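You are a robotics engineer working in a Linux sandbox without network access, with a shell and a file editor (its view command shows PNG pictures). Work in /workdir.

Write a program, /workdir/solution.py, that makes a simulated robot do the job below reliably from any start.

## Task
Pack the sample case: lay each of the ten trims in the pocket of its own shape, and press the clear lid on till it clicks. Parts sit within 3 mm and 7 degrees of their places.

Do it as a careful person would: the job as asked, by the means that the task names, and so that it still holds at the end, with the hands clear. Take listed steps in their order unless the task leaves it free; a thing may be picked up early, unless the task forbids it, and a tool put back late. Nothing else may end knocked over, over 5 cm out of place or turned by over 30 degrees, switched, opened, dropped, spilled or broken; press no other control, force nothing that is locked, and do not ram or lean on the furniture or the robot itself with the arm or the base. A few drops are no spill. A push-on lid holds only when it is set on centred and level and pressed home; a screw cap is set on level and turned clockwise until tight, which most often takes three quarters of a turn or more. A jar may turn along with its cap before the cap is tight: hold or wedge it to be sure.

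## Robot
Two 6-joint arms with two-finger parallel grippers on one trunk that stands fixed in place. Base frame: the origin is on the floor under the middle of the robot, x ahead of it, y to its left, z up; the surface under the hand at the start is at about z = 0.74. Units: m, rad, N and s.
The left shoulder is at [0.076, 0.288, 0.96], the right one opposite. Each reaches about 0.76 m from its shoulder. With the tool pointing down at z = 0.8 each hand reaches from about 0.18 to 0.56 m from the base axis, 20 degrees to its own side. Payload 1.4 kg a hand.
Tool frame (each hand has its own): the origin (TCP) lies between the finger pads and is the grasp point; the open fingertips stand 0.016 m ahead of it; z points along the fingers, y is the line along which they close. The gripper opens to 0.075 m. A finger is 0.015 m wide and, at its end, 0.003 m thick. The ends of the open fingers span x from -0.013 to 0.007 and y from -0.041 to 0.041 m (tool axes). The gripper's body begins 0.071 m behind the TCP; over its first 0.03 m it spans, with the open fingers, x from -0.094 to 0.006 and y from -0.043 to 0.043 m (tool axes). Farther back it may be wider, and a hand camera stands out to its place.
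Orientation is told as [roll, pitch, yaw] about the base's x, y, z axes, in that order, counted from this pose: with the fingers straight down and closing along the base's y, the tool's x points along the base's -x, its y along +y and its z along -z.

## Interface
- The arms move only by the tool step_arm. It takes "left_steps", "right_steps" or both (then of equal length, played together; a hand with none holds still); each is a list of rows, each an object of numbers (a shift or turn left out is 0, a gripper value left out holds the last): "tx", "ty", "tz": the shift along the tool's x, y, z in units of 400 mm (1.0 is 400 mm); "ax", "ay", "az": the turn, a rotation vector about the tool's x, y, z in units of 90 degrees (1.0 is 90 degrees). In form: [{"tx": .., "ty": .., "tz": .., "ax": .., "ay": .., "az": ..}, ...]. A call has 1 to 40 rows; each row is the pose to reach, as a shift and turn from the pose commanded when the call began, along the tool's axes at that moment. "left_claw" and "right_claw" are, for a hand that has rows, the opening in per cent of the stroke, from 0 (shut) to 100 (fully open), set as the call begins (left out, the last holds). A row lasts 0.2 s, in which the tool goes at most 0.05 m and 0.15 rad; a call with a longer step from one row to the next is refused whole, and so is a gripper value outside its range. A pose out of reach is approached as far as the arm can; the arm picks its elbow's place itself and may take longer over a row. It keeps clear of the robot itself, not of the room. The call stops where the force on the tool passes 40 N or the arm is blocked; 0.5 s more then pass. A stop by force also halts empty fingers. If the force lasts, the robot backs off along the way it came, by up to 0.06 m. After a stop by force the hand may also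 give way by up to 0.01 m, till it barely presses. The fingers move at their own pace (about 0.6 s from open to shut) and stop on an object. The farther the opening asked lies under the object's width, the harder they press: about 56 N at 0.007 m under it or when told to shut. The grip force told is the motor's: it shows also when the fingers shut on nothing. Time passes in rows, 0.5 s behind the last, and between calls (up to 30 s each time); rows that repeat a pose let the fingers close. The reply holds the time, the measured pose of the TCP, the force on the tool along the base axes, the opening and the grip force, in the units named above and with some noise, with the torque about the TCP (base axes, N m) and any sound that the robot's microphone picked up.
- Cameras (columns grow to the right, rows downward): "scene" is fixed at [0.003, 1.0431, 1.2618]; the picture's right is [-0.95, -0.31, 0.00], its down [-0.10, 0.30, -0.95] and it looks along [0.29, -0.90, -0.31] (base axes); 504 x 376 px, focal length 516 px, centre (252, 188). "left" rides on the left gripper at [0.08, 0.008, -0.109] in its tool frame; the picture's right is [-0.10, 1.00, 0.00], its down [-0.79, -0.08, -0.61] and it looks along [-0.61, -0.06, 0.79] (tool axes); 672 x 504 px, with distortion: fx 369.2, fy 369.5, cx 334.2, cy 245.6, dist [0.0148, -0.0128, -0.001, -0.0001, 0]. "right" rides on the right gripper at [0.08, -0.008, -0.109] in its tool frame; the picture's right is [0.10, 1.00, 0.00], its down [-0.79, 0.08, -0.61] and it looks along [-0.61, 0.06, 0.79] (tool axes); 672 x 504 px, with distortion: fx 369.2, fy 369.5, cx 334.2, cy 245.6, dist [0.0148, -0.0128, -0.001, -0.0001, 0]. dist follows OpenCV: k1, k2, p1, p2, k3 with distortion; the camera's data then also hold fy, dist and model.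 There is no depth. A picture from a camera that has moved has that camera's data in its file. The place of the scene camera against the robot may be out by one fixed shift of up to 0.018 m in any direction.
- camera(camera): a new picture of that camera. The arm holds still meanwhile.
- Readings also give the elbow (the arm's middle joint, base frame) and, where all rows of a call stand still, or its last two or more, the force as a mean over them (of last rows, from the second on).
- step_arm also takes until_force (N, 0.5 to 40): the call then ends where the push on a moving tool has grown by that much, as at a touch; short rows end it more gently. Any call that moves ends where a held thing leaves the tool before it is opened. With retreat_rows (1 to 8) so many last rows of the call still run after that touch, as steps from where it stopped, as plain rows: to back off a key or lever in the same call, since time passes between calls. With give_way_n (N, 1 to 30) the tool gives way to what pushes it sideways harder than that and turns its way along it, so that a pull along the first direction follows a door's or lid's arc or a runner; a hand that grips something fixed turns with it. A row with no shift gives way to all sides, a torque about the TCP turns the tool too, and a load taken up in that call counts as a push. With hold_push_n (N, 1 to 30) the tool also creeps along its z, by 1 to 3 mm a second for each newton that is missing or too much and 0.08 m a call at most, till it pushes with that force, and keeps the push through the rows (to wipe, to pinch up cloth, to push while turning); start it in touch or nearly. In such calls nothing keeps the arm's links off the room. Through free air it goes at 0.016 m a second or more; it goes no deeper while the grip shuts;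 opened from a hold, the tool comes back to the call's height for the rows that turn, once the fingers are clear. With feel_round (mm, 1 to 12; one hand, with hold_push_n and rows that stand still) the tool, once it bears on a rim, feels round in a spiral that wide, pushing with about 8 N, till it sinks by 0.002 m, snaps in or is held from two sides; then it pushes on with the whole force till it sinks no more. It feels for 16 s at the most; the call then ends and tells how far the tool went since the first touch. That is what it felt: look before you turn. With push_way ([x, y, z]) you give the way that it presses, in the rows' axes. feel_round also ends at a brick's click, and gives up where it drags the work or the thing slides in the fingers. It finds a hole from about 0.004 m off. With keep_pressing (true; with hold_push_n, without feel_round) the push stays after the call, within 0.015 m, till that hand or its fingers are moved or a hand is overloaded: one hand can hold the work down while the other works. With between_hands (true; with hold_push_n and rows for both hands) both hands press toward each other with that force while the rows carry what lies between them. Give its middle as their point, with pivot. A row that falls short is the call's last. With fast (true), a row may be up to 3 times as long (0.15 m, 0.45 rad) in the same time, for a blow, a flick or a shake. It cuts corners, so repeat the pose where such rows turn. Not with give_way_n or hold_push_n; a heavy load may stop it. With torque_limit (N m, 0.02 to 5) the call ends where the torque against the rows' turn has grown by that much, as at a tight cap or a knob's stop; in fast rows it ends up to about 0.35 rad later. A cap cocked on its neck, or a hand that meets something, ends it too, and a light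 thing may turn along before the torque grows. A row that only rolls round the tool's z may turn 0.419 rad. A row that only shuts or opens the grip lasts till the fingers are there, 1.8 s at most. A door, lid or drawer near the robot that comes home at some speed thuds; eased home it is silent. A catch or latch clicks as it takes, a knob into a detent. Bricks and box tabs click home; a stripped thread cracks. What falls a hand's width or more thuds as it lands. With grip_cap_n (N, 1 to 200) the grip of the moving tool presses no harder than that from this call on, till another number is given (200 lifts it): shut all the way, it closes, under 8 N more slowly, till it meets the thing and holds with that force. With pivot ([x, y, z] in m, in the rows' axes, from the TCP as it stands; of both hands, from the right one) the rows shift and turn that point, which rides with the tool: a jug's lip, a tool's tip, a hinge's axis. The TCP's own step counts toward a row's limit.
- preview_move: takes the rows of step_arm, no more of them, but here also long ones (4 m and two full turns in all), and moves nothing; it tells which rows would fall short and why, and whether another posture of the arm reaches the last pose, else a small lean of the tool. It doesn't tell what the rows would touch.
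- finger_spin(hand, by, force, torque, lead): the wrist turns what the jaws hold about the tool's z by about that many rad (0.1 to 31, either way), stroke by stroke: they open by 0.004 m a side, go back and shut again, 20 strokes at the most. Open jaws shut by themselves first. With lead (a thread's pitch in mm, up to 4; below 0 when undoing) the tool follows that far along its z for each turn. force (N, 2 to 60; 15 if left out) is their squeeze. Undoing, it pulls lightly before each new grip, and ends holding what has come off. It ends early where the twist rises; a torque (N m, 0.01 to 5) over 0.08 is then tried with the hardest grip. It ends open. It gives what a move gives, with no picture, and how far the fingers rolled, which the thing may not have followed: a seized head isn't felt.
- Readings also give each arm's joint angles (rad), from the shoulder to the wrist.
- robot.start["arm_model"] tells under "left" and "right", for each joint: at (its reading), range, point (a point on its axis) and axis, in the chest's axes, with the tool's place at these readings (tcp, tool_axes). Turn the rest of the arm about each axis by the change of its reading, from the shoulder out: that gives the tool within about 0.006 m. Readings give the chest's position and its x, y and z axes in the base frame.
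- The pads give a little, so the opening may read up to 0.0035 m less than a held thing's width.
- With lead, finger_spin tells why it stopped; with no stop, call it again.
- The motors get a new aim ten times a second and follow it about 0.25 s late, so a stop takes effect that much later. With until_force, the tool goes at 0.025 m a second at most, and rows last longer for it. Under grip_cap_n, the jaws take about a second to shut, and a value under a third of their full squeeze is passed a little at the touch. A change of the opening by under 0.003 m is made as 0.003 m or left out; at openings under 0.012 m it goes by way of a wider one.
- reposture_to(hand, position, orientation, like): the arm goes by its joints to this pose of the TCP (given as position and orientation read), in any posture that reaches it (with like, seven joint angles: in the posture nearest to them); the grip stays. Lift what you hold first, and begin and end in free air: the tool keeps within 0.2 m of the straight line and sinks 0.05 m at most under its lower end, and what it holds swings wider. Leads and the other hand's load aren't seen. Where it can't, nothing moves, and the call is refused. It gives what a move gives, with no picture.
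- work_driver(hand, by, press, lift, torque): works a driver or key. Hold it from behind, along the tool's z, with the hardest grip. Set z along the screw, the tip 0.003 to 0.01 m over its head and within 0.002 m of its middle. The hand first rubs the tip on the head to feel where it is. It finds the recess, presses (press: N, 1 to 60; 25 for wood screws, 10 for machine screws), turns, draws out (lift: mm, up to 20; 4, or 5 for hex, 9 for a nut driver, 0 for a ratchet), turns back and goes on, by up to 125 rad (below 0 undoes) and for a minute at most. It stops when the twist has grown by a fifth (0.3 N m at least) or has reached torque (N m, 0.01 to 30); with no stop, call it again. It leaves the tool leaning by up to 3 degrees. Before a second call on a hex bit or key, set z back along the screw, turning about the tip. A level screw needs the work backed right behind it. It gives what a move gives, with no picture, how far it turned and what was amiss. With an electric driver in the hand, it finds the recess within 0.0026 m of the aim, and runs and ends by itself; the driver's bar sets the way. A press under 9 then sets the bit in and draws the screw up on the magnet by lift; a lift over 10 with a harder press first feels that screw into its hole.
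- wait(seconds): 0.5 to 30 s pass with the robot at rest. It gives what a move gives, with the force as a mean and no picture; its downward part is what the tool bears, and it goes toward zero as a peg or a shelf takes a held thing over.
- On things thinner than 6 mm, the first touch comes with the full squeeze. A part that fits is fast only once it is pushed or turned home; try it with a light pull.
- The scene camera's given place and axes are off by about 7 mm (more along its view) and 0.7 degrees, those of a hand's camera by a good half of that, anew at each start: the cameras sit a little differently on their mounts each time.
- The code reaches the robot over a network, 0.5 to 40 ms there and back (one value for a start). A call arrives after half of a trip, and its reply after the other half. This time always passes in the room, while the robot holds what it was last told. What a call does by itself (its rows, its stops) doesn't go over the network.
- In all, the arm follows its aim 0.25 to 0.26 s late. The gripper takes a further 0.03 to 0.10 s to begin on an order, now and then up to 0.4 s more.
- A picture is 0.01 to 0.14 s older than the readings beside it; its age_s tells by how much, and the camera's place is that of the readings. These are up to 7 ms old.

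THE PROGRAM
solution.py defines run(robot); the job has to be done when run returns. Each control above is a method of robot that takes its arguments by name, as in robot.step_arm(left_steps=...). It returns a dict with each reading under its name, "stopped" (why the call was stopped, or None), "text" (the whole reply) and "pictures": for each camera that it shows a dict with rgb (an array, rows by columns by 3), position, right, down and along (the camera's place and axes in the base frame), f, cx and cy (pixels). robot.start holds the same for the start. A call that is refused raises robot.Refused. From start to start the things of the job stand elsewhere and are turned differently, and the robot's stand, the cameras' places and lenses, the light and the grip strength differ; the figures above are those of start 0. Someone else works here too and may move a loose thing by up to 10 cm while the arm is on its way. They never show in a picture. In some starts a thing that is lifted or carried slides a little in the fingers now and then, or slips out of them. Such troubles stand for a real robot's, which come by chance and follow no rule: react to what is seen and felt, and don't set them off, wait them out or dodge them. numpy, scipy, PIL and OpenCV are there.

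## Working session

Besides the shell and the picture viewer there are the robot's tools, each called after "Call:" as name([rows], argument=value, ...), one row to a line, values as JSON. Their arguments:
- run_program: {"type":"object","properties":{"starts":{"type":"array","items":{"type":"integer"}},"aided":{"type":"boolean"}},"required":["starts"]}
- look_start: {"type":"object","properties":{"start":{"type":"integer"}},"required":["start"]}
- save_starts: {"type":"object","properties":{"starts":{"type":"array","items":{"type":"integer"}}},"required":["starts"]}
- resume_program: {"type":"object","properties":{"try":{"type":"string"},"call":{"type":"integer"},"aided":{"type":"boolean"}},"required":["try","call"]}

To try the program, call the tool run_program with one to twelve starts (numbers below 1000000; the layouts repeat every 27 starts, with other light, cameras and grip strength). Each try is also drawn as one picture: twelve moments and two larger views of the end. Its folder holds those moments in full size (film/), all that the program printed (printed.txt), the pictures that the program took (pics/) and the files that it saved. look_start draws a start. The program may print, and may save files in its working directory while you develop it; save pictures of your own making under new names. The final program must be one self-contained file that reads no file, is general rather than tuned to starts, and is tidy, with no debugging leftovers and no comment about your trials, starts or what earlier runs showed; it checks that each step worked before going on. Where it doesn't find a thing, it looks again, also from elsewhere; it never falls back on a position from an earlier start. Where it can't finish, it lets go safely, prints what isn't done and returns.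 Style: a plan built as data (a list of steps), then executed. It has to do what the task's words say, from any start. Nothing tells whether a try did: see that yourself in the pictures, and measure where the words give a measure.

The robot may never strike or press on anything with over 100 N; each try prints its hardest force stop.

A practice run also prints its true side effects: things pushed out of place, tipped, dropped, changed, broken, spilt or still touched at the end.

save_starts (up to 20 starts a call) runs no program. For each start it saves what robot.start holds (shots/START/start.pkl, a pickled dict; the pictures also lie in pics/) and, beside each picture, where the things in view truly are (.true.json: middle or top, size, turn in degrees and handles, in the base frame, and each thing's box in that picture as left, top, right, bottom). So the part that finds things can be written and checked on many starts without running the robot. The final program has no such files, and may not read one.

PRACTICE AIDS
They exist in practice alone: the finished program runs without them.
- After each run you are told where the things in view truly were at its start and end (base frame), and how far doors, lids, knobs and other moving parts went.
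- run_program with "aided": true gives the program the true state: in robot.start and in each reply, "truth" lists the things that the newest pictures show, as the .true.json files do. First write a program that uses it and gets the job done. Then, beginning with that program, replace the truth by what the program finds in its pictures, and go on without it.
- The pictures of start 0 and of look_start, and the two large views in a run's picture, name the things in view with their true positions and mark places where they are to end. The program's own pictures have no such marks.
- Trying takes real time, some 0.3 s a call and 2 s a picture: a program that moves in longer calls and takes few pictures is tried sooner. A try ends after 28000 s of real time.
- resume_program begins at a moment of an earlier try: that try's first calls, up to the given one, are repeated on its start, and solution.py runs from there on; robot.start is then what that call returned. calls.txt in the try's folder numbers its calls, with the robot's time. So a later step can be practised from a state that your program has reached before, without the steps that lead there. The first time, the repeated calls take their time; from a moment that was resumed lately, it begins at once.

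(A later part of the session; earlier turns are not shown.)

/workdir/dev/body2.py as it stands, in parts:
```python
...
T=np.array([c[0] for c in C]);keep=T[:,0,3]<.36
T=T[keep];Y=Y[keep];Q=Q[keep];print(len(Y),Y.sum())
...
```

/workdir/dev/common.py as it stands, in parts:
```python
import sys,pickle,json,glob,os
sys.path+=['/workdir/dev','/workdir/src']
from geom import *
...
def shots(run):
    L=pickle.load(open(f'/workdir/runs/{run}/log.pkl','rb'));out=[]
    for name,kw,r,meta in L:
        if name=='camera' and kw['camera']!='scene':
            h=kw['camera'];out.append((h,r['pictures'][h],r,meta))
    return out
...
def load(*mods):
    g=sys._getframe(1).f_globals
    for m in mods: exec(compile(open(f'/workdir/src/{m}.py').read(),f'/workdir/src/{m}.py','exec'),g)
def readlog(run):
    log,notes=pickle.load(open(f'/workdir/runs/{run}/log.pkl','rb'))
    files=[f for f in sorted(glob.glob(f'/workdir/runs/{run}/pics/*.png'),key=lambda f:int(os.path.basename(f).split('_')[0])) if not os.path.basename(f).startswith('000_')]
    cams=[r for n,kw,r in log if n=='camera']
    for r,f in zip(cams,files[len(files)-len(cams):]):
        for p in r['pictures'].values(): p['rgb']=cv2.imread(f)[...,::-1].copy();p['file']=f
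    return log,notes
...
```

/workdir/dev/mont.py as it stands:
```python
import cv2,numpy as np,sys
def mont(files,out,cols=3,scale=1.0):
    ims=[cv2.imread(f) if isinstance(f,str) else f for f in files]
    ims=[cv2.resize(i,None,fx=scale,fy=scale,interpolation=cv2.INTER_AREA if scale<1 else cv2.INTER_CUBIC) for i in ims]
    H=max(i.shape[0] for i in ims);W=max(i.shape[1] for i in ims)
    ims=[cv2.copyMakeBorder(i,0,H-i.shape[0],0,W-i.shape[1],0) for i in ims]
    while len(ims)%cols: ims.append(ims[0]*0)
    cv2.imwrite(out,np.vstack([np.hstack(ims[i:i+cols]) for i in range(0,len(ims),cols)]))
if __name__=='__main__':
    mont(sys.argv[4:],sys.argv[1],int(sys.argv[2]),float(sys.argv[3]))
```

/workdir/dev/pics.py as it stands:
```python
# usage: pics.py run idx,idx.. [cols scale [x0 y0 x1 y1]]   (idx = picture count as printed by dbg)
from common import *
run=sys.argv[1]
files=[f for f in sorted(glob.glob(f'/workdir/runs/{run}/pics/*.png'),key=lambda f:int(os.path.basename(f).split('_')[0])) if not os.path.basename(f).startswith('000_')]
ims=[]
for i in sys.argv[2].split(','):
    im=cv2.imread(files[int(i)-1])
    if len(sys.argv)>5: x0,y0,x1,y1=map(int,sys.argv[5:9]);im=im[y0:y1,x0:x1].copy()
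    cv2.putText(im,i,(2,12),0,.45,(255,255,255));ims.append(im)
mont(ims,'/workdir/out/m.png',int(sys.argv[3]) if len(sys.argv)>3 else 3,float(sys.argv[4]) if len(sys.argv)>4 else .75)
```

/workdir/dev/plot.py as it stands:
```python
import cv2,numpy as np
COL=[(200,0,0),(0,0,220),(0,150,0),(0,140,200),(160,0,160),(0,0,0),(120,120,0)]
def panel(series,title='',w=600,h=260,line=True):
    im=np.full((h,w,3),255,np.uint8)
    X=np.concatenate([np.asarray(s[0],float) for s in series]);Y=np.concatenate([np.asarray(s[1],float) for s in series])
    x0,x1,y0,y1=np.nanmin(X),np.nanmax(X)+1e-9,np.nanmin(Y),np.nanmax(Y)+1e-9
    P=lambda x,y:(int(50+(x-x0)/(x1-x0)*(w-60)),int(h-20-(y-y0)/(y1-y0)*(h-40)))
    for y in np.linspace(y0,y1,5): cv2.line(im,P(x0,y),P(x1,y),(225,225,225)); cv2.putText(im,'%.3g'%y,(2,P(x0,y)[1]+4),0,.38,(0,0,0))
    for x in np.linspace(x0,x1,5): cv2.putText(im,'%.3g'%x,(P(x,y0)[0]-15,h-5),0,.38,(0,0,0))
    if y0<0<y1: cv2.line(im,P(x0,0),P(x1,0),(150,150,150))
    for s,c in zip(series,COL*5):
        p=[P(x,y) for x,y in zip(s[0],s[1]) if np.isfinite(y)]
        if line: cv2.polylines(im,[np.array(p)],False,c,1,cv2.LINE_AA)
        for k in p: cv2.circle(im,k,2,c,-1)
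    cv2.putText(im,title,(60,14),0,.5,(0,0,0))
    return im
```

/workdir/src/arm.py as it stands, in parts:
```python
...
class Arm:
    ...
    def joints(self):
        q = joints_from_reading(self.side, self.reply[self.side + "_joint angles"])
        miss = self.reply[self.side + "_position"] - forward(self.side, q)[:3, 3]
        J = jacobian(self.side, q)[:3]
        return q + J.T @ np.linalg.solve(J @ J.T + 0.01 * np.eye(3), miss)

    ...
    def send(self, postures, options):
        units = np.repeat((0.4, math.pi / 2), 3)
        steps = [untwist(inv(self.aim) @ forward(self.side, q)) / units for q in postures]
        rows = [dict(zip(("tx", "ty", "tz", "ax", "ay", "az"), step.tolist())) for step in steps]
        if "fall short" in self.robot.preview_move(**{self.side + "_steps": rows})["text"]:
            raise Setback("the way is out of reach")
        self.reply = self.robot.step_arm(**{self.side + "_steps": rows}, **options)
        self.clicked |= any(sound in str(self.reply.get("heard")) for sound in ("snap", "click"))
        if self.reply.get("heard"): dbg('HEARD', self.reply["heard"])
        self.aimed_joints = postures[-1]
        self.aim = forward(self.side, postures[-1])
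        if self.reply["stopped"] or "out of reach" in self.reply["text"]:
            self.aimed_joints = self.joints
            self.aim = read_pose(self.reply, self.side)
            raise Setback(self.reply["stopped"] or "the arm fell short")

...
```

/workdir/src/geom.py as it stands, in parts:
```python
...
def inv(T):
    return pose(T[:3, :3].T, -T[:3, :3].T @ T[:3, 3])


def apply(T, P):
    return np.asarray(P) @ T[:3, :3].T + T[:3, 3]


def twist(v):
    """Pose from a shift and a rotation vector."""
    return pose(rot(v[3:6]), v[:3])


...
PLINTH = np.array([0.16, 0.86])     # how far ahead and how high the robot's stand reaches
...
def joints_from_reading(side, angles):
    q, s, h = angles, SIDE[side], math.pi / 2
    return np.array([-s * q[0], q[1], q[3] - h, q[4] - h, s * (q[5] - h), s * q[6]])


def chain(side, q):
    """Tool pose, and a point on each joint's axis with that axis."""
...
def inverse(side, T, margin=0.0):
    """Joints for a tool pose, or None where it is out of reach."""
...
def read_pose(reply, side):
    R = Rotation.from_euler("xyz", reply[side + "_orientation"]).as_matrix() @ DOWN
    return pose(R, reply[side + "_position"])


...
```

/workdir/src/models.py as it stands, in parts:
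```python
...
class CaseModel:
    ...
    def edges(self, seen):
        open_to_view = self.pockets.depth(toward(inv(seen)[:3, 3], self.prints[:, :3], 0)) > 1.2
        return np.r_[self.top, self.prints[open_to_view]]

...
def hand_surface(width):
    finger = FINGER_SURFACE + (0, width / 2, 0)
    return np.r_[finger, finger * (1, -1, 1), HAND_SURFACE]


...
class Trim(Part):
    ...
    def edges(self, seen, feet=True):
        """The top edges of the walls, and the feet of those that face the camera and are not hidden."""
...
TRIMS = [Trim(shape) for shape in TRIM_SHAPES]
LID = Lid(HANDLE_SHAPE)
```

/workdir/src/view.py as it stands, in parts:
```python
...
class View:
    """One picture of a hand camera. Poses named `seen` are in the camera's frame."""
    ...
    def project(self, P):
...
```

```bash
cd /workdir; grep -E "MOVE|SETBACK|FAILED|seated|over seat|searched|found|lid|HEARD" runs/017_start0/dbg.txt | awk '{t=$1+0; if (t>700) print}' | grep -v "FAILED lay" | cut -c1-130 | head -120
```

```text
710s c543 p117 MOVE oval cord lock left 0 90 firm direct 0.0684
748s c566 p122   case searched 0.57 225 [0.3 0.1 -0.4 5.1 -2 0.8]
748s c566 p122 SETBACK the case is not where it was
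782s c587 p125 MOVE oval cord lock left 0 90 firm direct 0.0811
822s c610 p130   case searched 0.58 222 [0.2 0.2 -0.1 4.9 -1.4 0.8]
822s c610 p130 SETBACK the case is not where it was
856s c631 p133 MOVE oval cord lock left 0 90 firm direct 0.1307
896s c654 p138   case searched 0.57 222 [0 0 0.1 4.2 -1.4 0.8]
896s c654 p138 SETBACK the case is not where it was
929s c675 p141 MOVE ladder lock right -24 90 firm direct 1.8498
964s c698 p146   over seat [0.4 0.6 4.7 65.5 23.2 -5.3] tips 1.8 slack 0.9994
972s c704 p148   over seat [0.2 0.5 5 111.1 -4.8 -1.7] tips 1.4 slack 1.2794
981s c710 p150   over seat [2.2 -2.5 6.7 -18.5 -28.7 -0.2] tips -1.9 slack -1.5181
989s c716 p152   over seat [1.3 -1.2 4.4 -45.2 -8.3 2] tips -0 slack -0.2
997s c722 p154   over seat [1.8 -2 5.1 7.6 -8.2 -8.7] tips 2 slack -1.1588
1006s c728 p156   over seat [-1.8 1.6 5.3 -9 15.7 2.4] tips 1.8 slack -0.9994
1014s c734 p158   over seat [1.6 -0.8 5.1 16.7 2.7 -0.8] tips 2 slack 0.2
1014s c734 p158 SETBACK the ladder lock does not go into its seat
1032s c750 p160 MOVE ladder lock right 28 0 firm relay 3.2405
1064s c776 p164 MOVE ladder lock right 0 0 firm direct 0.0022
1091s c797 p169   over seat [-0.2 -1.7 4.9 -25.4 19 14.1] tips 3.7 slack -0.2
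1099s c803 p171   over seat [0.7 -3 6.5 -26.9 -34.5 -9.2] tips 2 slack -1.4
1107s c809 p173   over seat [-0.2 0.4 2.2 9.1 6.5 2.2] tips 3.7 slack 1.12
1111s c816 p174   seated ladder lock 0.76 1 [0.1 -2.8 5.9 -62.8 55.4 21.4]
1111s c816 p174 SETBACK the ladder lock does not lie in its pocket
1111s c816 p174 MOVE ladder lock left 0 0 firm direct 0.0003
1135s c830 p176 SETBACK the ladder lock was not gripped
1153s c840 p178 found ladder lock 0.6894 [0.2975 -0.0571 0.7561] -91 0.0238
1153s c840 p178 MOVE ladder lock right 0 90 firm direct 2.0002
1158s c843 p179 SETBACK the ladder lock has moved
1158s c843 p179 MOVE half-round ring right 41 0 firm relay 4.5416
1202s c875 p183 MOVE half-round ring right 0 90 firm direct 0.0002
1232s c896 p188   over seat [0.2 -0.4 3.4 -3.4 0.1 1.2] tips 2.7 slack 1.3181
1235s c903 p189   seated half-round ring 0.99 1 [0.6 -1.2 -0.1 12.5 6.7 -6.2]
1241s c906 p190   case searched 0.59 392 [-0.3 0.7 0.1 0 -0.4 3.7]
1241s c906 p190 FAILED check the pockets the case is not where it was
1247s c909 p191   seated wedge cord lock 0.84 1 [-0.1 -0.3 -0.8 0.5 -15 -47.6]
1247s c909 p191   seated triangle ring 0.9 1 [1 -1 0 -6.4 -9.1 -2.9]
1247s c909 p191   seated bell cord end 0.9 1 [1.2 0.5 -0.3 0 -3.2 7.2]
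1247s c909 p191   seated round ring 0.88 1 [0.9 -0.5 -0.6 1.6 2.4 0]
1247s c909 p191   seated strap hook 0.66 1 [1.1 0 1.1 -2.1 8.8 -13.3]
1247s c909 p191   seated strap slider 0.78 1 [1 0.6 0.3 -8.5 -1.9 43.1]
1247s c909 p191   seated half-round ring 0.89 1 [0.9 -1.6 0.3 -3.4 -1.1 -0.1]
1252s c912 p192   seated wedge cord lock 0.87 1 [0.4 -0.5 0.6 54.1 3.2 -58.1]
1252s c912 p192   seated round ring 0.92 1 [0.7 -0.2 -0.8 13.6 -13.2 0.1]
1252s c912 p192   seated half-round ring 0.99 1 [1.1 -1.4 0 0.8 -11.5 -0.6]
1255s c915 p193   seated bell cord end 0.92 1 [0.8 -0.7 -0.7 -22.1 -13.6 11.1]
1255s c915 p193   seated strap hook 0.73 1 [1.1 0.6 0.4 -11.3 2.7 -4.9]
1255s c915 p193   seated strap slider 0.92 1 [1.8 0.7 -0.9 5 -15.9 34.6]
1258s c919 p194 FAILED check the pockets the way is out of reach
1258s c920 p194 FAILED check the pockets the way is out of reach
1258s c921 p194 FAILED check the pockets the way is out of reach
1258s c925 p194 MOVE ladder lock right -12 0 firm direct 0.1882
1288s c946 p199   over seat [1.3 -1.6 2.9 -22.9 -19.2 -5] tips 9.5 slack -0.4
1296s c952 p201   over seat [0.6 -1.1 2.5 -6.4 -2.2 -1.2] tips 8.6 slack 0.4394
1299s c959 p202   seated ladder lock 0.79 1 [0.9 -2 6.3 -24.6 51 6.4]
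1299s c959 p202 SETBACK the ladder lock does not lie in its pocket
1299s c959 p202 MOVE ladder lock left 0 90 firm direct 0.3002
1335s c982 p207   over seat [-0.2 0.2 -0.5 -12.7 -14 -9] tips 6.4 slack 1.2794
1339s c989 p208   seated ladder lock 0.85 1 [-0.2 0.1 -0.1 -40.4 -2.9 8.6]
1339s c989 p208 MOVE oval cord lock left 0 90 firm direct 0.1578
1369s c1010 p213   case searched 0.58 207 [0.1 -0.1 -1 11.1 4.8 2.6]
1369s c1010 p213 SETBACK the case is not where it was
1403s c1031 p216 MOVE oval cord lock left 0 90 firm direct 0.2064
1441s c1054 p221   case searched 0.56 201 [0.2 0.1 -1.1 11.2 4.6 2.2]
1441s c1054 p221 SETBACK the case is not where it was
1475s c1075 p224 MOVE oval cord lock left -12 90 firm direct 0.2176
1517s c1099 p228   case searched 0.59 221 [0.9 -0.5 -0.9 10.3 6.3 0.7]
1517s c1099 p228 SETBACK the case is not where it was
1549s c1120 p231 MOVE oval cord lock left -12 90 firm direct 0.2345
1582s c1140 p235   case searched 0.57 212 [0.8 -0.8 -0.8 8.7 5.7 0.4]
1582s c1140 p235 SETBACK the case is not where it was
1615s c1161 p238   seated wedge cord lock 0.84 1 [0.9 -0.3 -0.8 5.7 -3.8 -41.9]
1615s c1161 p238   seated triangle ring 0.81 1 [1.3 -1.1 0 -7.1 -18.8 -2]
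1615s c1161 p238   seated round ring 0.98 1 [0.5 -1.1 -0.6 -2.9 -1.6 0]
1615s c1161 p238   seated strap slider 0.79 1 [1.8 1 0.7 -6.9 3.3 33.5]
1615s c1161 p238   seated half-round ring 0.98 1 [1.4 -1 -0.5 -0.3 -4.3 2.8]
1615s c1161 p238   seated ladder lock 0.95 1 [-0.3 0.7 0 4 -8 12.1]
1620s c1164 p239   seated wedge cord lock 0.83 1 [-0.2 -0.2 -0.9 0.8 -18.1 -48.8]
1620s c1164 p239   seated triangle ring 0.87 1 [1 -1 -0.1 -7.8 -7.6 -5]
1620s c1164 p239   seated bell cord end 0.89 1 [1.1 0.1 0.1 -2.6 -6.6 7.9]
1620s c1164 p239   seated round ring 0.91 1 [1.4 -0.8 -1 -0.5 -0.8 0]
1620s c1164 p239   seated strap hook 0.69 1 [1.1 -0.2 1.3 -4 8.8 -13.6]
1620s c1164 p239   seated strap slider 0.75 1 [1 0.6 0.3 -8.7 -3.1 41.8]
1620s c1164 p239   seated half-round ring 0.93 1 [0.6 -1.2 -0.2 -1.8 1.8 4]
1620s c1164 p239   seated ladder lock 0.84 1 [-0.5 0.6 0.2 5.6 2.4 15.4]
1628s c1170 p241   seated bell cord end 0.91 1 [0.8 -0.7 -0.6 -23.6 -15.9 11.9]
1628s c1170 p241   seated strap hook 0.71 1 [0.9 0.6 0.4 -10.2 5.7 -7.4]
1647s c1177 p242 found strap buckle 0.8672 [0.3607 0.0915 0.7563] -90 0.0156
1647s c1177 p242 MOVE strap buckle right 35 0 firm direct 1.8814
1700s c1208 p247   over seat [-0.7 3.6 0.1 -36.1 -7.2 -7.4] tips 6 slack -2
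1709s c1214 p249   over seat [-1.3 2.3 1 6.9 -3.7 -14.6] tips 5.3 slack -0.9994
1717s c1220 p251   over seat [-0.6 1.3 1.3 10.5 -1 -7.2] tips 5.4 slack 0.4
1721s c1227 p252   seated strap buckle 0.72 1 [0.2 -0.4 -0.6 5.3 -13.1 -22.9]
1721s c1227 p252 MOVE oval cord lock left -12 90 firm direct 0.2555
1759s c1250 p257   over seat [1.1 -1.1 2.2 -42 -33.2 -11.5] tips 6.3 slack 0.2
1763s c1257 p258   seated oval cord lock 0.8 1 [0.7 0.4 2.4 18.4 19.7 107.2]
1763s c1257 p258 SETBACK the oval cord lock does not lie in its pocket
1763s c1257 p258 MOVE oval cord lock left 0 90 firm direct 0.0005
1786s c1278 p263   over seat [0.8 -0.5 0 16.5 7.8 7.2] tips 5.1 slack 0.84
1790s c1285 p264   seated oval cord lock 0.93 1 [1.3 -0.5 0.3 18.7 -8.8 7.8]
1803s c1290 p265   seated wedge cord lock 0.98 1 [0.7 -0.5 -0.9 4.4 -0.8 -36.3]
1803s c1290 p265   seated bell cord end 0.87 0.85 [1 0.1 0.5 -8.6 -0.5 -5.5]
1803s c1290 p265   seated round ring 0.95 1 [0.2 -0.4 -0.1 0.9 0.4 0]
1803s c1290 p265   seated strap slider 0.91 1 [1.4 0.7 0.7 -3.2 1.6 34.1]
1803s c1290 p265   seated half-round ring 0.99 1 [0.9 -1.6 0.6 -3.5 3.3 1.3]
1803s c1290 p265   seated strap buckle 0.78 0.89 [-0.2 -1.4 0.2 -7.1 -7.5 -7.1]
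1808s c1293 p266   seated wedge cord lock 0.82 1 [-0.1 -0.9 -0.2 -1.8 4.7 -39.7]
1808s c1293 p266   seated triangle ring 0.97 1 [0.8 -0.7 -0.4 1.5 5.8 5.6]
1808s c1293 p266   seated round ring 0.88 1 [1 -0.3 -0.7 0.8 -1.2 0]
1808s c1293 p266   seated strap hook 0.65 1 [1 0.5 0.6 2.4 10.2 -11.5]
1808s c1293 p266   seated strap slider 0.77 1 [0.9 0.6 0.4 -6.9 -5.4 38.9]
1808s c1293 p266   seated half-round ring 0.98 1 [0.3 -1.1 -0.5 -0.6 1.5 -3.1]
1808s c1293 p266   seated ladder lock 0.96 1 [-0.1 0.2 0.9 0.7 3 14.5]
1808s c1293 p266   seated strap buckle 0.65 0.99 [-0.6 -1.3 -0.4 -9.1 6 15.3]
1812s c1296 p267   seated oval cord lock 0.77 0.86 [1.8 -1 -0.3 -13.7 11.2 2.3]
1815s c1299 p268   seated bell cord end 0.94 1 [0.7 -0.8 -0.5 -14.7 -15.5 15.7]
1815s c1299 p268   seated strap hook 0.7 1 [0.8 0.5 0.4 -6.9 3.7 0.3]
1815s c1299 p268   seated ladder lock 0.93 1 [-0.3 0.3 0.6 -7.7 4.8 16.9]
1815s c1299 p268   seated oval cord lock 0.78 1 [1.8 -0.8 -0.2 -30.8 -5.3 22.8]
```

```bash
cd /workdir; python dev/pics.py 017_start0 45,46,47,48,49,50,90,91,96,97,99,114 4 0.55
```

```text
(no output)
```

View /workdir/out/m.png

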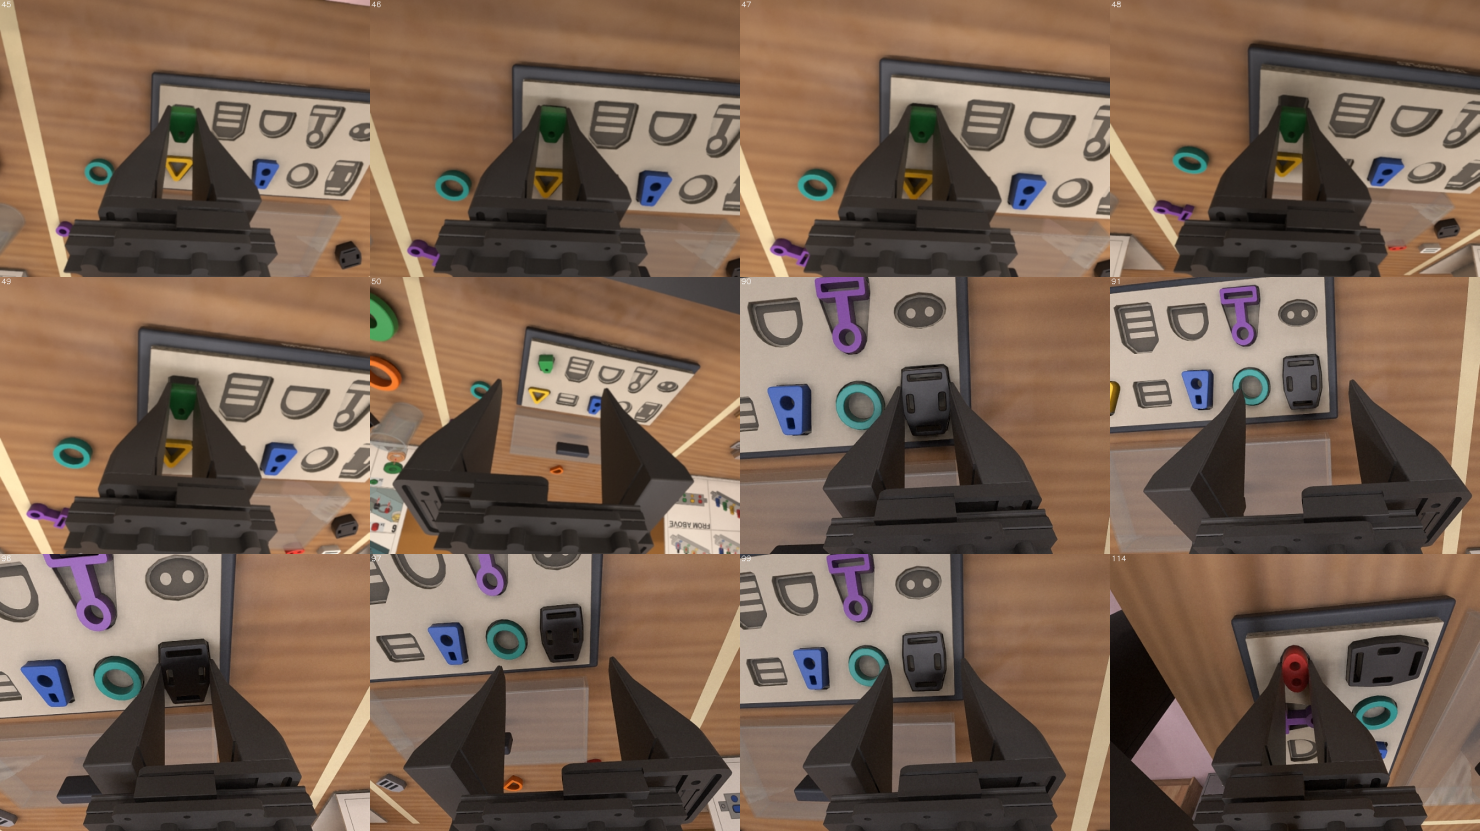

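```bash
cd /workdir; cat > dev/ov.py <<'EOF'
# usage: ov.py RUN kind pic,pic,.. [zoom] : overlay of the noted fits
from common import *
load('geom','shapes','view','models','find')
run=sys.argv[1];log,notes=readlog(run);cams=[r for n,kw,r in log if n=='camera']
P={p.name:p for p in TRIMS+[LID]};ims=[];Z=int(sys.argv[4]) if len(sys.argv)>4 else 3
for pic in map(int,sys.argv[3].split(',')):
  for kind,c,p,k in notes:
    if p==pic and kind in sys.argv[2].split(','):
        pc=list(cams[p-1]['pictures'].values())[0];v=View(pc);part=P[k['part']]
        seen=k['seen'];c0=v.project(apply(seen,np.array([[0,0,part.height/2]])))[0];h=75
        M=np.array([[Z,0,-(c0[0]-h)*Z],[0,Z,-(c0[1]-h)*Z]])
        im=cv2.warpAffine((255*(pc['rgb'][...,::-1]/255.)**.7).astype(np.uint8),M,(2*h*Z,2*h*Z),flags=cv2.INTER_CUBIC);raw=im.copy()
        def draw(seen,col):
            for u in v.project(apply(seen,part.edges(seen)[:,:3])): cv2.circle(im,tuple(np.round((u-c0+h)*Z).astype(int).tolist()),1,col,-1)
        draw(seen,(0,0,255))
        if kind=='seated': draw(inv(k['camera'])@k['case']@part.seats[0],(0,255,0))
        cv2.putText(raw,f"{pic} {kind} {k['share']:.2f}",(2,14),0,.5,(255,255,255));ims+=[raw,im]
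mont(ims,'out/m.png',4,.8)
EOF
python dev/ov.py 017_start0 held,seated 47,68,90,91,104,174
```

```text
(no output)
```

View /workdir/out/m.png

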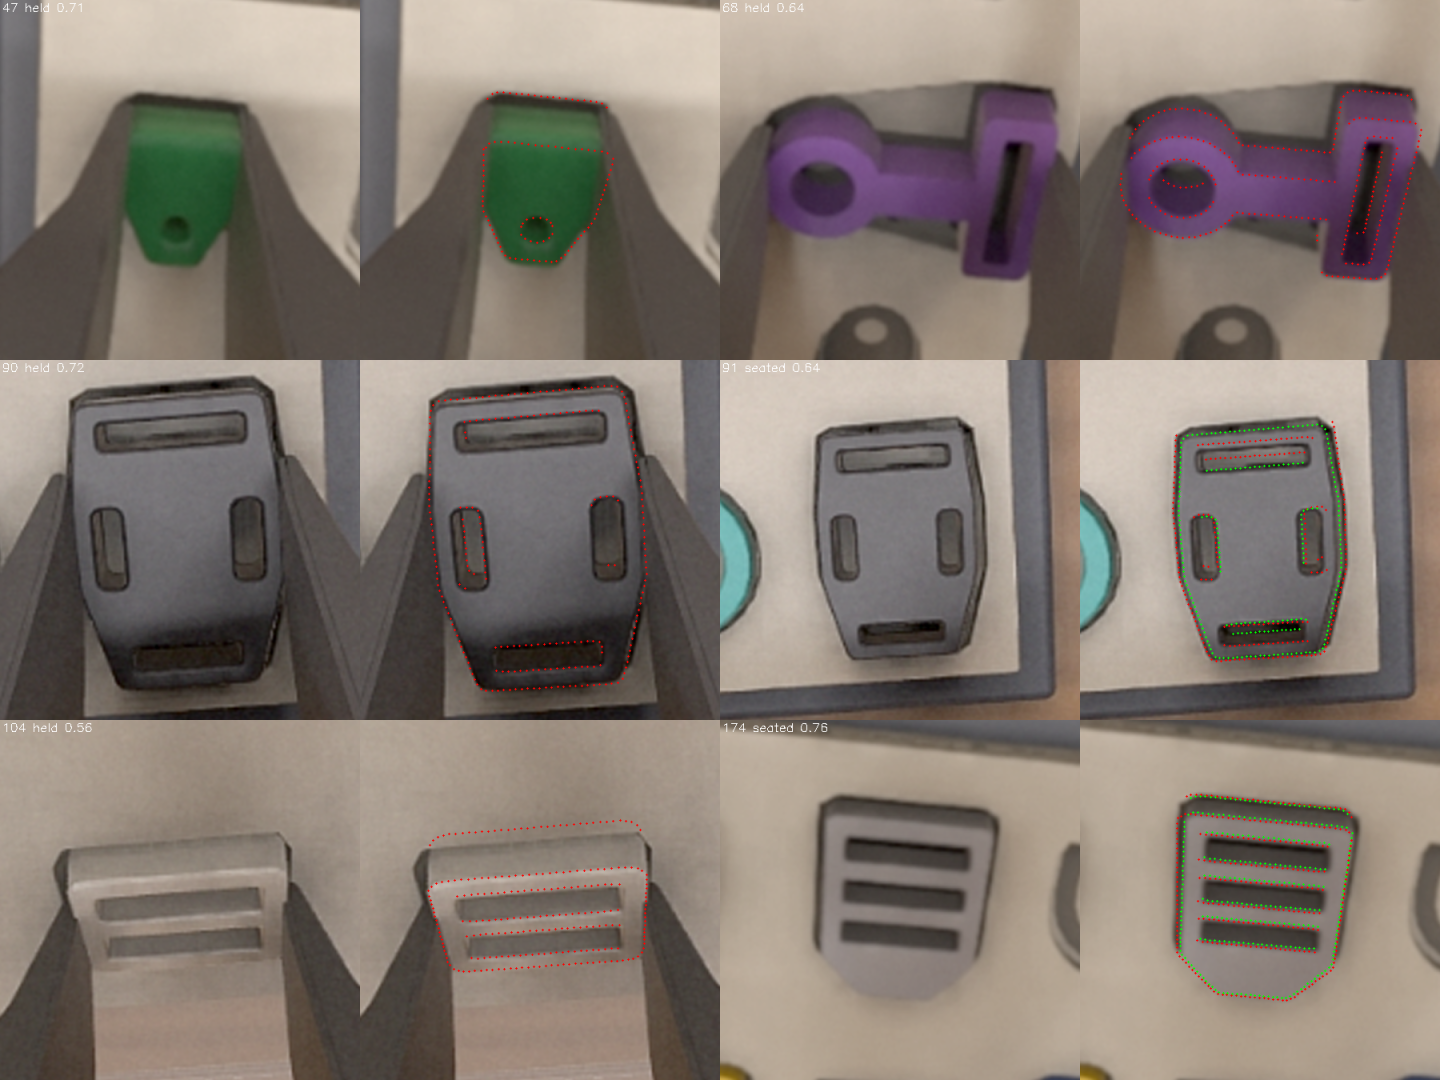

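```bash
cd /workdir; cat > /tmp/a.py <<'EOF'
import sys; sys.path.append('/workdir/dev')
from common import *
for run in ['017_start7','017_start11','017_start0','017_start8']:
    log,notes=pickle.load(open(f'runs/{run}/log.pkl','rb'))
    last=None
    for i,(n,kw,r) in enumerate(log):
        if n=='preview_move' and 'fall short' in r['text']:
            if r['text']!=last:
                side=list(kw)[0].split('_')[0]
                prev=[x for x in log[:i] if x[0] in('step_arm','start')][-1][2]
                print(run,i,side,len(kw[side+'_steps']),r['text'][:330].replace('\n',' | '),'\n    q',joints_from_reading(side,prev[side+'_joint angles']),prev[side+'_position'])
            last=r['text']
log,notes=pickle.load(open(f'runs/017_start0/log.pkl','rb'))
print(log[400][0],[ (n,r['truth'][:2]) for n,kw,r in log[400:402] if 'truth' in r][:1])
EOF
python /tmp/a.py
```

```text
017_start7 70 left 35 left hand would fall short: row 31, 32, 33, 34, 35 (row 31: joint 6 at its end (1 is at the shoulder); short by 0.013 m and 2.601 rad; another posture of the arm reaches the last pose) 
    q [ 0.808 -0.075 -0.007 -0.309  0.007  0.   ] [0.2597, 0.5106, 1.0643]
017_start7 138 left 35 left hand would fall short: row 31, 32, 33, 34, 35 (row 31: joint 6 at its end (1 is at the shoulder); short by 0.012 m and 2.601 rad; another posture of the arm reaches the last pose) 
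    q [ 0.791 -0.091  0.005 -0.309  0.017  0.016] [0.2604, 0.5053, 1.0648]
017_start7 206 left 35 left hand would fall short: row 31, 32, 33, 34, 35 (row 31: joint 6 at its end (1 is at the shoulder); short by 0.013 m and 2.601 rad; another posture of the arm reaches the last pose) 
    q [ 0.803 -0.089  0.005 -0.311  0.012  0.003] [0.2579, 0.5078, 1.0644]
017_start7 546 left 35 left hand would fall short: row 31, 32, 33, 34, 35 (row 31: joint 6 at its end (1 is at the shoulder); short by 0.012 m and 2.601 rad; another posture of the arm reaches the last pose) 
    q [ 0.798 -0.087  0.003 -0.309  0.01   0.009] [0.2598, 0.5067, 1.0645]
017_start11 70 left 34 left hand would fall short: row 31, 32, 33, 34 (row 31: joint 6 at its end (1 is at the shoulder); short by 0.013 m and 2.601 rad; another posture of the arm reaches the last pose) 
    q [ 0.792 -0.084 -0.004 -0.307  0.01   0.016] [0.2617, 0.5063, 1.0656]
017_start11 410 left 34 left hand would fall short: row 31, 32, 33, 34 (row 31: joint 6 at its end (1 is at the shoulder); short by 0.012 m and 2.601 rad; another posture of the arm reaches the last pose) 
    q [ 0.805 -0.089  0.009 -0.314  0.009  0.007] [0.2587, 0.5081, 1.0637]
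017_start11 546 left 34 left hand would fall short: row 31, 32, 33, 34 (row 31: joint 6 at its end (1 is at the shoulder); short by 0.013 m and 2.583 rad; another posture of the arm reaches the last pose) 
    q [ 0.799 -0.084 -0.002 -0.309  0.009  0.009] [0.2605, 0.5077, 1.0647]
017_start11 614 left 34 left hand would fall short: row 31, 32, 33, 34 (row 31: joint 6 at its end (1 is at the shoulder); short by 0.012 m and 2.601 rad; another posture of the arm reaches the last pose) 
    q [ 0.791 -0.08  -0.002 -0.309  0.012  0.012] [0.2621, 0.5064, 1.0642]
017_start11 682 left 34 left hand would fall short: row 31, 32, 33, 34 (row 31: joint 6 at its end (1 is at the shoulder); short by 0.013 m and 2.583 rad; another posture of the arm reaches the last pose) 
    q [ 0.801 -0.075 -0.012 -0.307  0.01   0.007] [0.2615, 0.5098, 1.0653]
017_start0 919 right 34 right hand would fall short: row 32 (row 32: joint 4 at its end (1 is at the shoulder); short by 0.011 m and 4.259 rad; another posture of the arm reaches the last pose) 
    q [ 1.009  0.576  0.11  -0.683 -0.089  1.51 ] [0.3164, -0.0029, 0.8373]
017_start0 920 right 37 right hand would fall short: row 32, 33, 34, 35, 36, 37 (row 32: joint 6 at its end (1 is at the shoulder); short by 0.003 m and 2.496 rad; another posture of the arm reaches the last pose) 
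    q [ 1.009  0.576  0.11  -0.683 -0.089  1.51 ] [0.3164, -0.0029, 0.8373]
017_start0 922 right 34 right hand would fall short: row 32 (row 32: joint 4 at its end (1 is at the shoulder); short by 0.011 m and 4.259 rad; another posture of the arm reaches the last pose) 
    q [ 1.009  0.576  0.11  -0.683 -0.089  1.51 ] [0.3164, -0.0029, 0.8373]
017_start8 89 left 20 left hand would fall short: row 17, 18, 19, 20 (row 17: the arm would meet the robot's body; short by 0.013 m and 0.0 rad; another posture of the arm reaches the last pose) 
    q [-1.339  0.192  0.317 -0.494  0.44   1.6  ] [0.1618, 0.0048, 0.9085]
017_start8 117 right 9 right hand would fall short: row 6 (row 6: the arm would meet the robot's body; short by 0.026 m and 0.0 rad; another posture of the arm reaches the last pose) 
    q [ 0.511  0.272  0.607 -0.531  0.255 -0.473] [0.1849, -0.1595, 0.8611]
017_start8 126 right 25 right hand would fall short: row 16 (row 16: joint 4 at its end (1 is at the shoulder); short by 0.016 m and 0.087 rad; another posture of the arm reaches the last pose) 
    q [ 0.792 -0.016  0.501 -0.328  0.063  0.016] [0.1792, -0.1654, 0.9328]
017_start8 601 right 36 right hand would fall short: row 31 (row 31: joint 4, 6 at its end (1 is at the shoulder); short by 0.009 m and 4.346 rad; another posture of the arm reaches the last pose) 
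    q [ 1.157  0.813 -0.245 -0.545 -0.131  1.745] [0.3011, 0.0882, 0.8265]
017_start8 605 right 40 right hand would fall short: row 31, 32, 33, 34, 35, 36, 37, 38, 39, 40 (row 31: joint 6 at its end (1 is at the shoulder); short by 0.005 m and 3.194 rad; another posture of the arm reaches the last pose) 
    q [ 1.157  0.813 -0.245 -0.545 -0.131  1.745] [0.3011, 0.0882, 0.8265]
017_start8 606 right 40 right hand would fall short: row 32 (row 32: joint 6 at its end (1 is at the shoulder); short by 0.005 m and 3.229 rad; another posture of the arm reaches the last pose) 
    q [ 1.157  0.813 -0.245 -0.545 -0.131  1.745] [0.3011, 0.0882, 0.8265]
017_start8 607 right 40 right hand would fall short: row 29 (row 29: joint 6 at its end (1 is at the shoulder); short by 0.005 m and 3.229 rad; another posture of the arm reaches the last pose) 
    q [ 1.157  0.813 -0.245 -0.545 -0.131  1.745] [0.3011, 0.0882, 0.8265]
017_start8 608 right 40 right hand would fall short: row 34, 35, 36, 37, 38, 39, 40 (row 34: joint 6 at its end (1 is at the shoulder); short by 0.005 m and 3.194 rad; another posture of the arm reaches the last pose) 
    q [ 1.157  0.813 -0.245 -0.545 -0.131  1.745] [0.3011, 0.0882, 0.8265]
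017_start8 971 left 25 left hand would fall short: row 22, 23, 24, 25 (row 22: the arm would meet the robot's body; short by 0.016 m and 0.0 rad; another posture of the arm reaches the last pose) 
    q [ 0.796 -0.079  0.007 -0.316  0.007  0.01 ] [0.2622, 0.5076, 1.0615]
017_start8 1200 right 31 right hand would fall short: row 28, 29, 30, 31 (row 28: joint 6 at its end (1 is at the shoulder); short by 0.003 m and 2.618 rad; another posture of the arm reaches the last pose) 
    q [ 0.325  0.784 -0.101 -0.609  0.046 -1.529] [0.4371, -0.1183, 0.8016]
017_start8 1464 left 25 left hand would fall short: row 22, 23, 24, 25 (row 22: the arm would meet the robot's body; short by 0.014 m and 0.0 rad; another posture of the arm reaches the last pose) 
    q [ 0.789 -0.077  0.007 -0.316 -0.004  0.014] [0.2651, 0.5044, 1.0611]
step_arm [('step_arm', [{'name': 'sample case', 'centre': [0.33, -0.01, 0.75], 'size': [0.27, 0.144, 0.021], 'yaw': -90.0, 'tilt': 0, 'foot_top_z': [0.74, 0.761]}, {'name': 'strap buckle', 'centre': [0.361, 0.089, 0.762], 'size': [0.034, 0.048, 0.012], 'yaw': -91.0, 'tilt': 0, 'foot_top_z': [0.756, 0.768]}])]
```

```bash
cd /workdir; cat > /tmp/a.py <<'EOF'
import sys; sys.path.append('/workdir/dev')
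from common import *
load('geom','shapes','view','models')
log,notes=pickle.load(open(f'runs/017_start8/log.pkl','rb'))
for i,rows in [(89,(1,15,16,17,20)),(117,(1,5,6,7,9)),(126,(1,14,15,16,17,25)),(971,(20,21,22,25))]:
    n,kw,r=log[i];side=list(kw)[0].split('_')[0]
    prev=[x for x in log[:i] if x[0]=='start' or x[0]=='step_arm' and side+'_steps' in x[1]][-1][2]
    A=read_pose(prev,side);print(i,side)
    for k in rows:
        w=kw[side+'_steps'][k-1];T=A@twist(np.array([w[a] for a in('tx','ty','tz','ax','ay','az')])*np.repeat((.4,np.pi/2),3))
        q=inverse(side,T,-.3);P=apply(T,hand_surface(.075));pts=chain(side,q)[1]
        g=np.linalg.norm(np.maximum(P[:,::2]-PLINTH,0),axis=1)
        print('  ',k,q,T[:3,3],'gap',g.min().round(3),P[g.argmin()],'minx',P[P[:,0].argmin()],'elbow',pts[2],'wrist',pts[3])
EOF
python /tmp/a.py; cat dev/body2.py | head -40
```

```text
89 left
   1 [-1.332  0.187  0.309 -0.454  0.424  1.585] [0.159 0.012 0.912] gap 0.035 [ 0.169 -0.024  0.894] minx [ 0.016 -0.007  0.99 ] elbow [0.076 0.233 1.219] wrist [ 0.134 -0.004  1.155]
   15 [-0.393  0.08   0.676 -0.34  -0.009  0.288] [0.17  0.239 0.896] gap 0.016 [0.164 0.202 0.876] minx [0.117 0.211 1.031] elbow [0.098 0.284 1.223] wrist [0.301 0.2   1.099]
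   16 [-0.321  0.083  0.704 -0.344 -0.043  0.189] [0.165 0.249 0.894] gap 0.016 [0.157 0.21  0.876] minx [0.119 0.229 1.033] elbow [0.1   0.287 1.223] wrist [0.304 0.219 1.092]
   17 [-0.319  0.205  0.707 -0.469 -0.043  0.187] [0.178 0.245 0.863] gap 0.001 [0.161 0.207 0.85 ] minx [0.132 0.225 1.002] elbow [0.13  0.277 1.218] wrist [0.318 0.215 1.061]
   20 [-0.317  0.327  0.71  -0.593 -0.042  0.185] [0.188 0.242 0.832] gap 0.01 [0.17  0.205 0.818] minx [0.141 0.222 0.971] elbow [0.16  0.267 1.21 ] wrist [0.327 0.212 1.03 ]
117 right
   1 [ 0.512  0.163  0.608 -0.421  0.255 -0.473] [ 0.174 -0.166  0.89 ] gap 0.016 [ 0.168 -0.205  0.873] minx [ 0.128 -0.193  1.028] elbow [ 0.115 -0.269  1.221] wrist [ 0.304 -0.163  1.093]
   5 [ 0.505  0.229  0.617 -0.489  0.234 -0.457] [ 0.181 -0.168  0.871] gap 0.009 [ 0.169 -0.207  0.857] minx [ 0.134 -0.193  1.009] elbow [ 0.13  -0.261  1.217] wrist [ 0.311 -0.161  1.074]
   6 [ 0.505  0.322  0.617 -0.582  0.234 -0.457] [ 0.189 -0.163  0.845] gap 0.017 [ 0.177 -0.203  0.832] minx [ 0.143 -0.189  0.983] elbow [ 0.151 -0.25   1.21 ] wrist [ 0.32  -0.157  1.048]
   7 [ 0.505  0.416  0.617 -0.676  0.234 -0.457] [ 0.195 -0.16   0.819] gap 0.023 [ 0.183 -0.199  0.806] minx [ 0.149 -0.185  0.957] elbow [ 0.171 -0.239  1.201] wrist [ 0.326 -0.153  1.022]
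   9 [ 0.505  0.416  0.617 -0.676  0.234 -0.457] [ 0.195 -0.16   0.819] gap 0.023 [ 0.183 -0.199  0.806] minx [ 0.149 -0.185  0.957] elbow [ 0.171 -0.239  1.201] wrist [ 0.326 -0.153  1.022]
126 right
   1 [ 0.789 -0.032  0.509 -0.308  0.088 -0.012] [ 0.171 -0.167  0.936] gap 0.063 [ 0.146 -0.137  0.923] minx [ 0.107 -0.214  1.06 ] elbow [ 0.068 -0.292  1.224] wrist [ 0.241 -0.118  1.165]
   14 [-0.108 -0.259  0.236 -0.115  0.029  0.001] [ 0.245 -0.315  1.037] gap 0.177 [ 0.237 -0.354  1.02 ] minx [ 0.127 -0.327  1.151] elbow [ 0.013 -0.295  1.215] wrist [ 0.255 -0.321  1.281]
   15 [-0.146 -0.354  0.216 -0.03   0.026  0.001] [ 0.219 -0.319  1.056] gap 0.186 [ 0.21  -0.358  1.039] minx [ 0.097 -0.325  1.168] elbow [-0.011 -0.29   1.208] wrist [ 0.221 -0.324  1.301]
   16 [-0.224 -0.359  0.191 -0.03   0.022  0.003] [ 0.22  -0.333  1.063] gap 0.192 [ 0.208 -0.371  1.046] minx [ 0.095 -0.328  1.171] elbow [-0.011 -0.284  1.207] wrist [ 0.215 -0.335  1.307]
   17 [-0.302 -0.364  0.166 -0.03   0.017  0.005] [ 0.219 -0.347  1.07 ] gap 0.198 [ 0.205 -0.384  1.053] minx [ 0.092 -0.331  1.174] elbow [-0.011 -0.278  1.207] wrist [ 0.207 -0.346  1.314]
   25 [-0.844 -0.111  0.006 -0.275 -0.011  0.015] [ 0.242 -0.508  1.068] gap 0.199 [ 0.212 -0.536  1.052] minx [ 0.134 -0.417  1.152] elbow [ 0.054 -0.293  1.222] wrist [ 0.212 -0.471  1.308]
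971 left
   20 [-0.239  0.085  0.671 -0.373 -0.068  0.165] [0.184 0.251 0.893] gap 0.023 [0.17  0.211 0.881] minx [0.132 0.234 1.03 ] elbow [0.101 0.29  1.223] wrist [0.314 0.238 1.099]
   21 [-0.296  0.101  0.708 -0.384 -0.072  0.172] [0.17  0.246 0.887] gap 0.011 [0.164 0.207 0.87 ] minx [0.123 0.23  1.026] elbow [0.104 0.286 1.223] wrist [0.308 0.224 1.087]
   22 [-0.299  0.225  0.704 -0.506 -0.073  0.174] [0.184 0.241 0.857] gap 0.008 [0.168 0.203 0.845] minx [0.137 0.226 0.996] elbow [0.135 0.277 1.217] wrist [0.321 0.219 1.057]
   25 [-0.301  0.35   0.701 -0.627 -0.073  0.176] [0.194 0.238 0.825] gap 0.018 [0.178 0.199 0.813] minx [0.147 0.222 0.964] elbow [0.165 0.267 1.208] wrist [0.331 0.216 1.025]
from common import *
load('shapes','view','models')
Q,Y=pickle.load(open('out/body.pkl','rb'))
C=[chain('left',q) for q in Q]
T=np.array([c[0] for c in C]);keep=T[:,0,3]<.36
T=T[keep];Y=Y[keep];Q=Q[keep];print(len(Y),Y.sum())
H=hand_surface(.075);H=H[::3]
P=np.einsum('nij,kj->nki',T[:,:3,:3],H)+T[:,None,:3,3]
def dist(P,X,Z):
    a=P[...,0]-X;b=P[...,2]-Z
    return np.where((a>0)&(b>0),np.hypot(a,b),np.maximum(a,b))
best=[]
for X in np.arange(.1,.2,.01):
  for Z in np.arange(.84,1.0,.01):
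    d=dist(P,X,Z).min(1);o=np.argsort(d);miss=Y.sum()-np.cumsum(Y[o]);fa=np.cumsum(1-Y[o]);k=np.argmin(miss+fa);best.append((miss[k]+fa[k],X,Z,d[o][k],miss[k],fa[k]))
best.sort();print(np.array(best[:5]))
_,X,Z,d0,_,_=best[0];d=dist(P,X,Z);dm=d.min(1)
for lo in np.arange(-.03,.1,.005):
    m=(dm>=lo)&(dm<lo+.005);print('%.3f'%lo,m.sum(),Y[m].sum())
for i in np.where((Y==1)&(dm>d0+.012))[0][:25]: print(Q[i],T[i,:3,3],'%.3f'%dm[i],H[d[i].argmin()])
print('----')
for X,Z in ((.16,.86),(.15,.85),(.15,.9),(.14,.95),(.16,.83)):
  d=dist(P,X,Z);dm=d.min(1)
  for e in (.6,.7,.75,.8):
    m=Q[:,2]<e
    print(X,Z,e,[(round(t,3),int(Y[m&(dm>t)].sum()),int((1-Y)[m&(dm<=t)].sum())) for t in (.005,.01,.015,.02,.03)])
d=dist(P,.16,.86);dm=d.min(1)
for i in np.where((Y==1)&(dm>.008)&(Q[:,2]<.8))[0][:25]: print(Q[i],T[i,:3,3],'%.3f'%dm[i],H[d[i].argmin()])
print(sorted(Q[Y==0,2])[-20:])
```

```bash
cd /workdir; ls runs/017_start8/film | head -20; python - <<'EOF'
import cv2,glob
fs=sorted(glob.glob('/workdir/runs/017_start8/film/*'))
print([cv2.imread(f).shape for f in fs[:14]])
EOF
```

```text
00_0s.png
01_58s.png
02_150s.png
03_240s.png
04_386s.png
05_602s.png
06_927s.png
07_1151s.png
08_1424s.png
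09_1759s.png
10_2167s.png
11_2618s.png
[(400, 640, 3), (400, 640, 3), (400, 640, 3), (400, 640, 3), (400, 640, 3), (400, 640, 3), (400, 640, 3), (400, 640, 3), (400, 640, 3), (400, 640, 3), (400, 640, 3), (400, 640, 3)]
```

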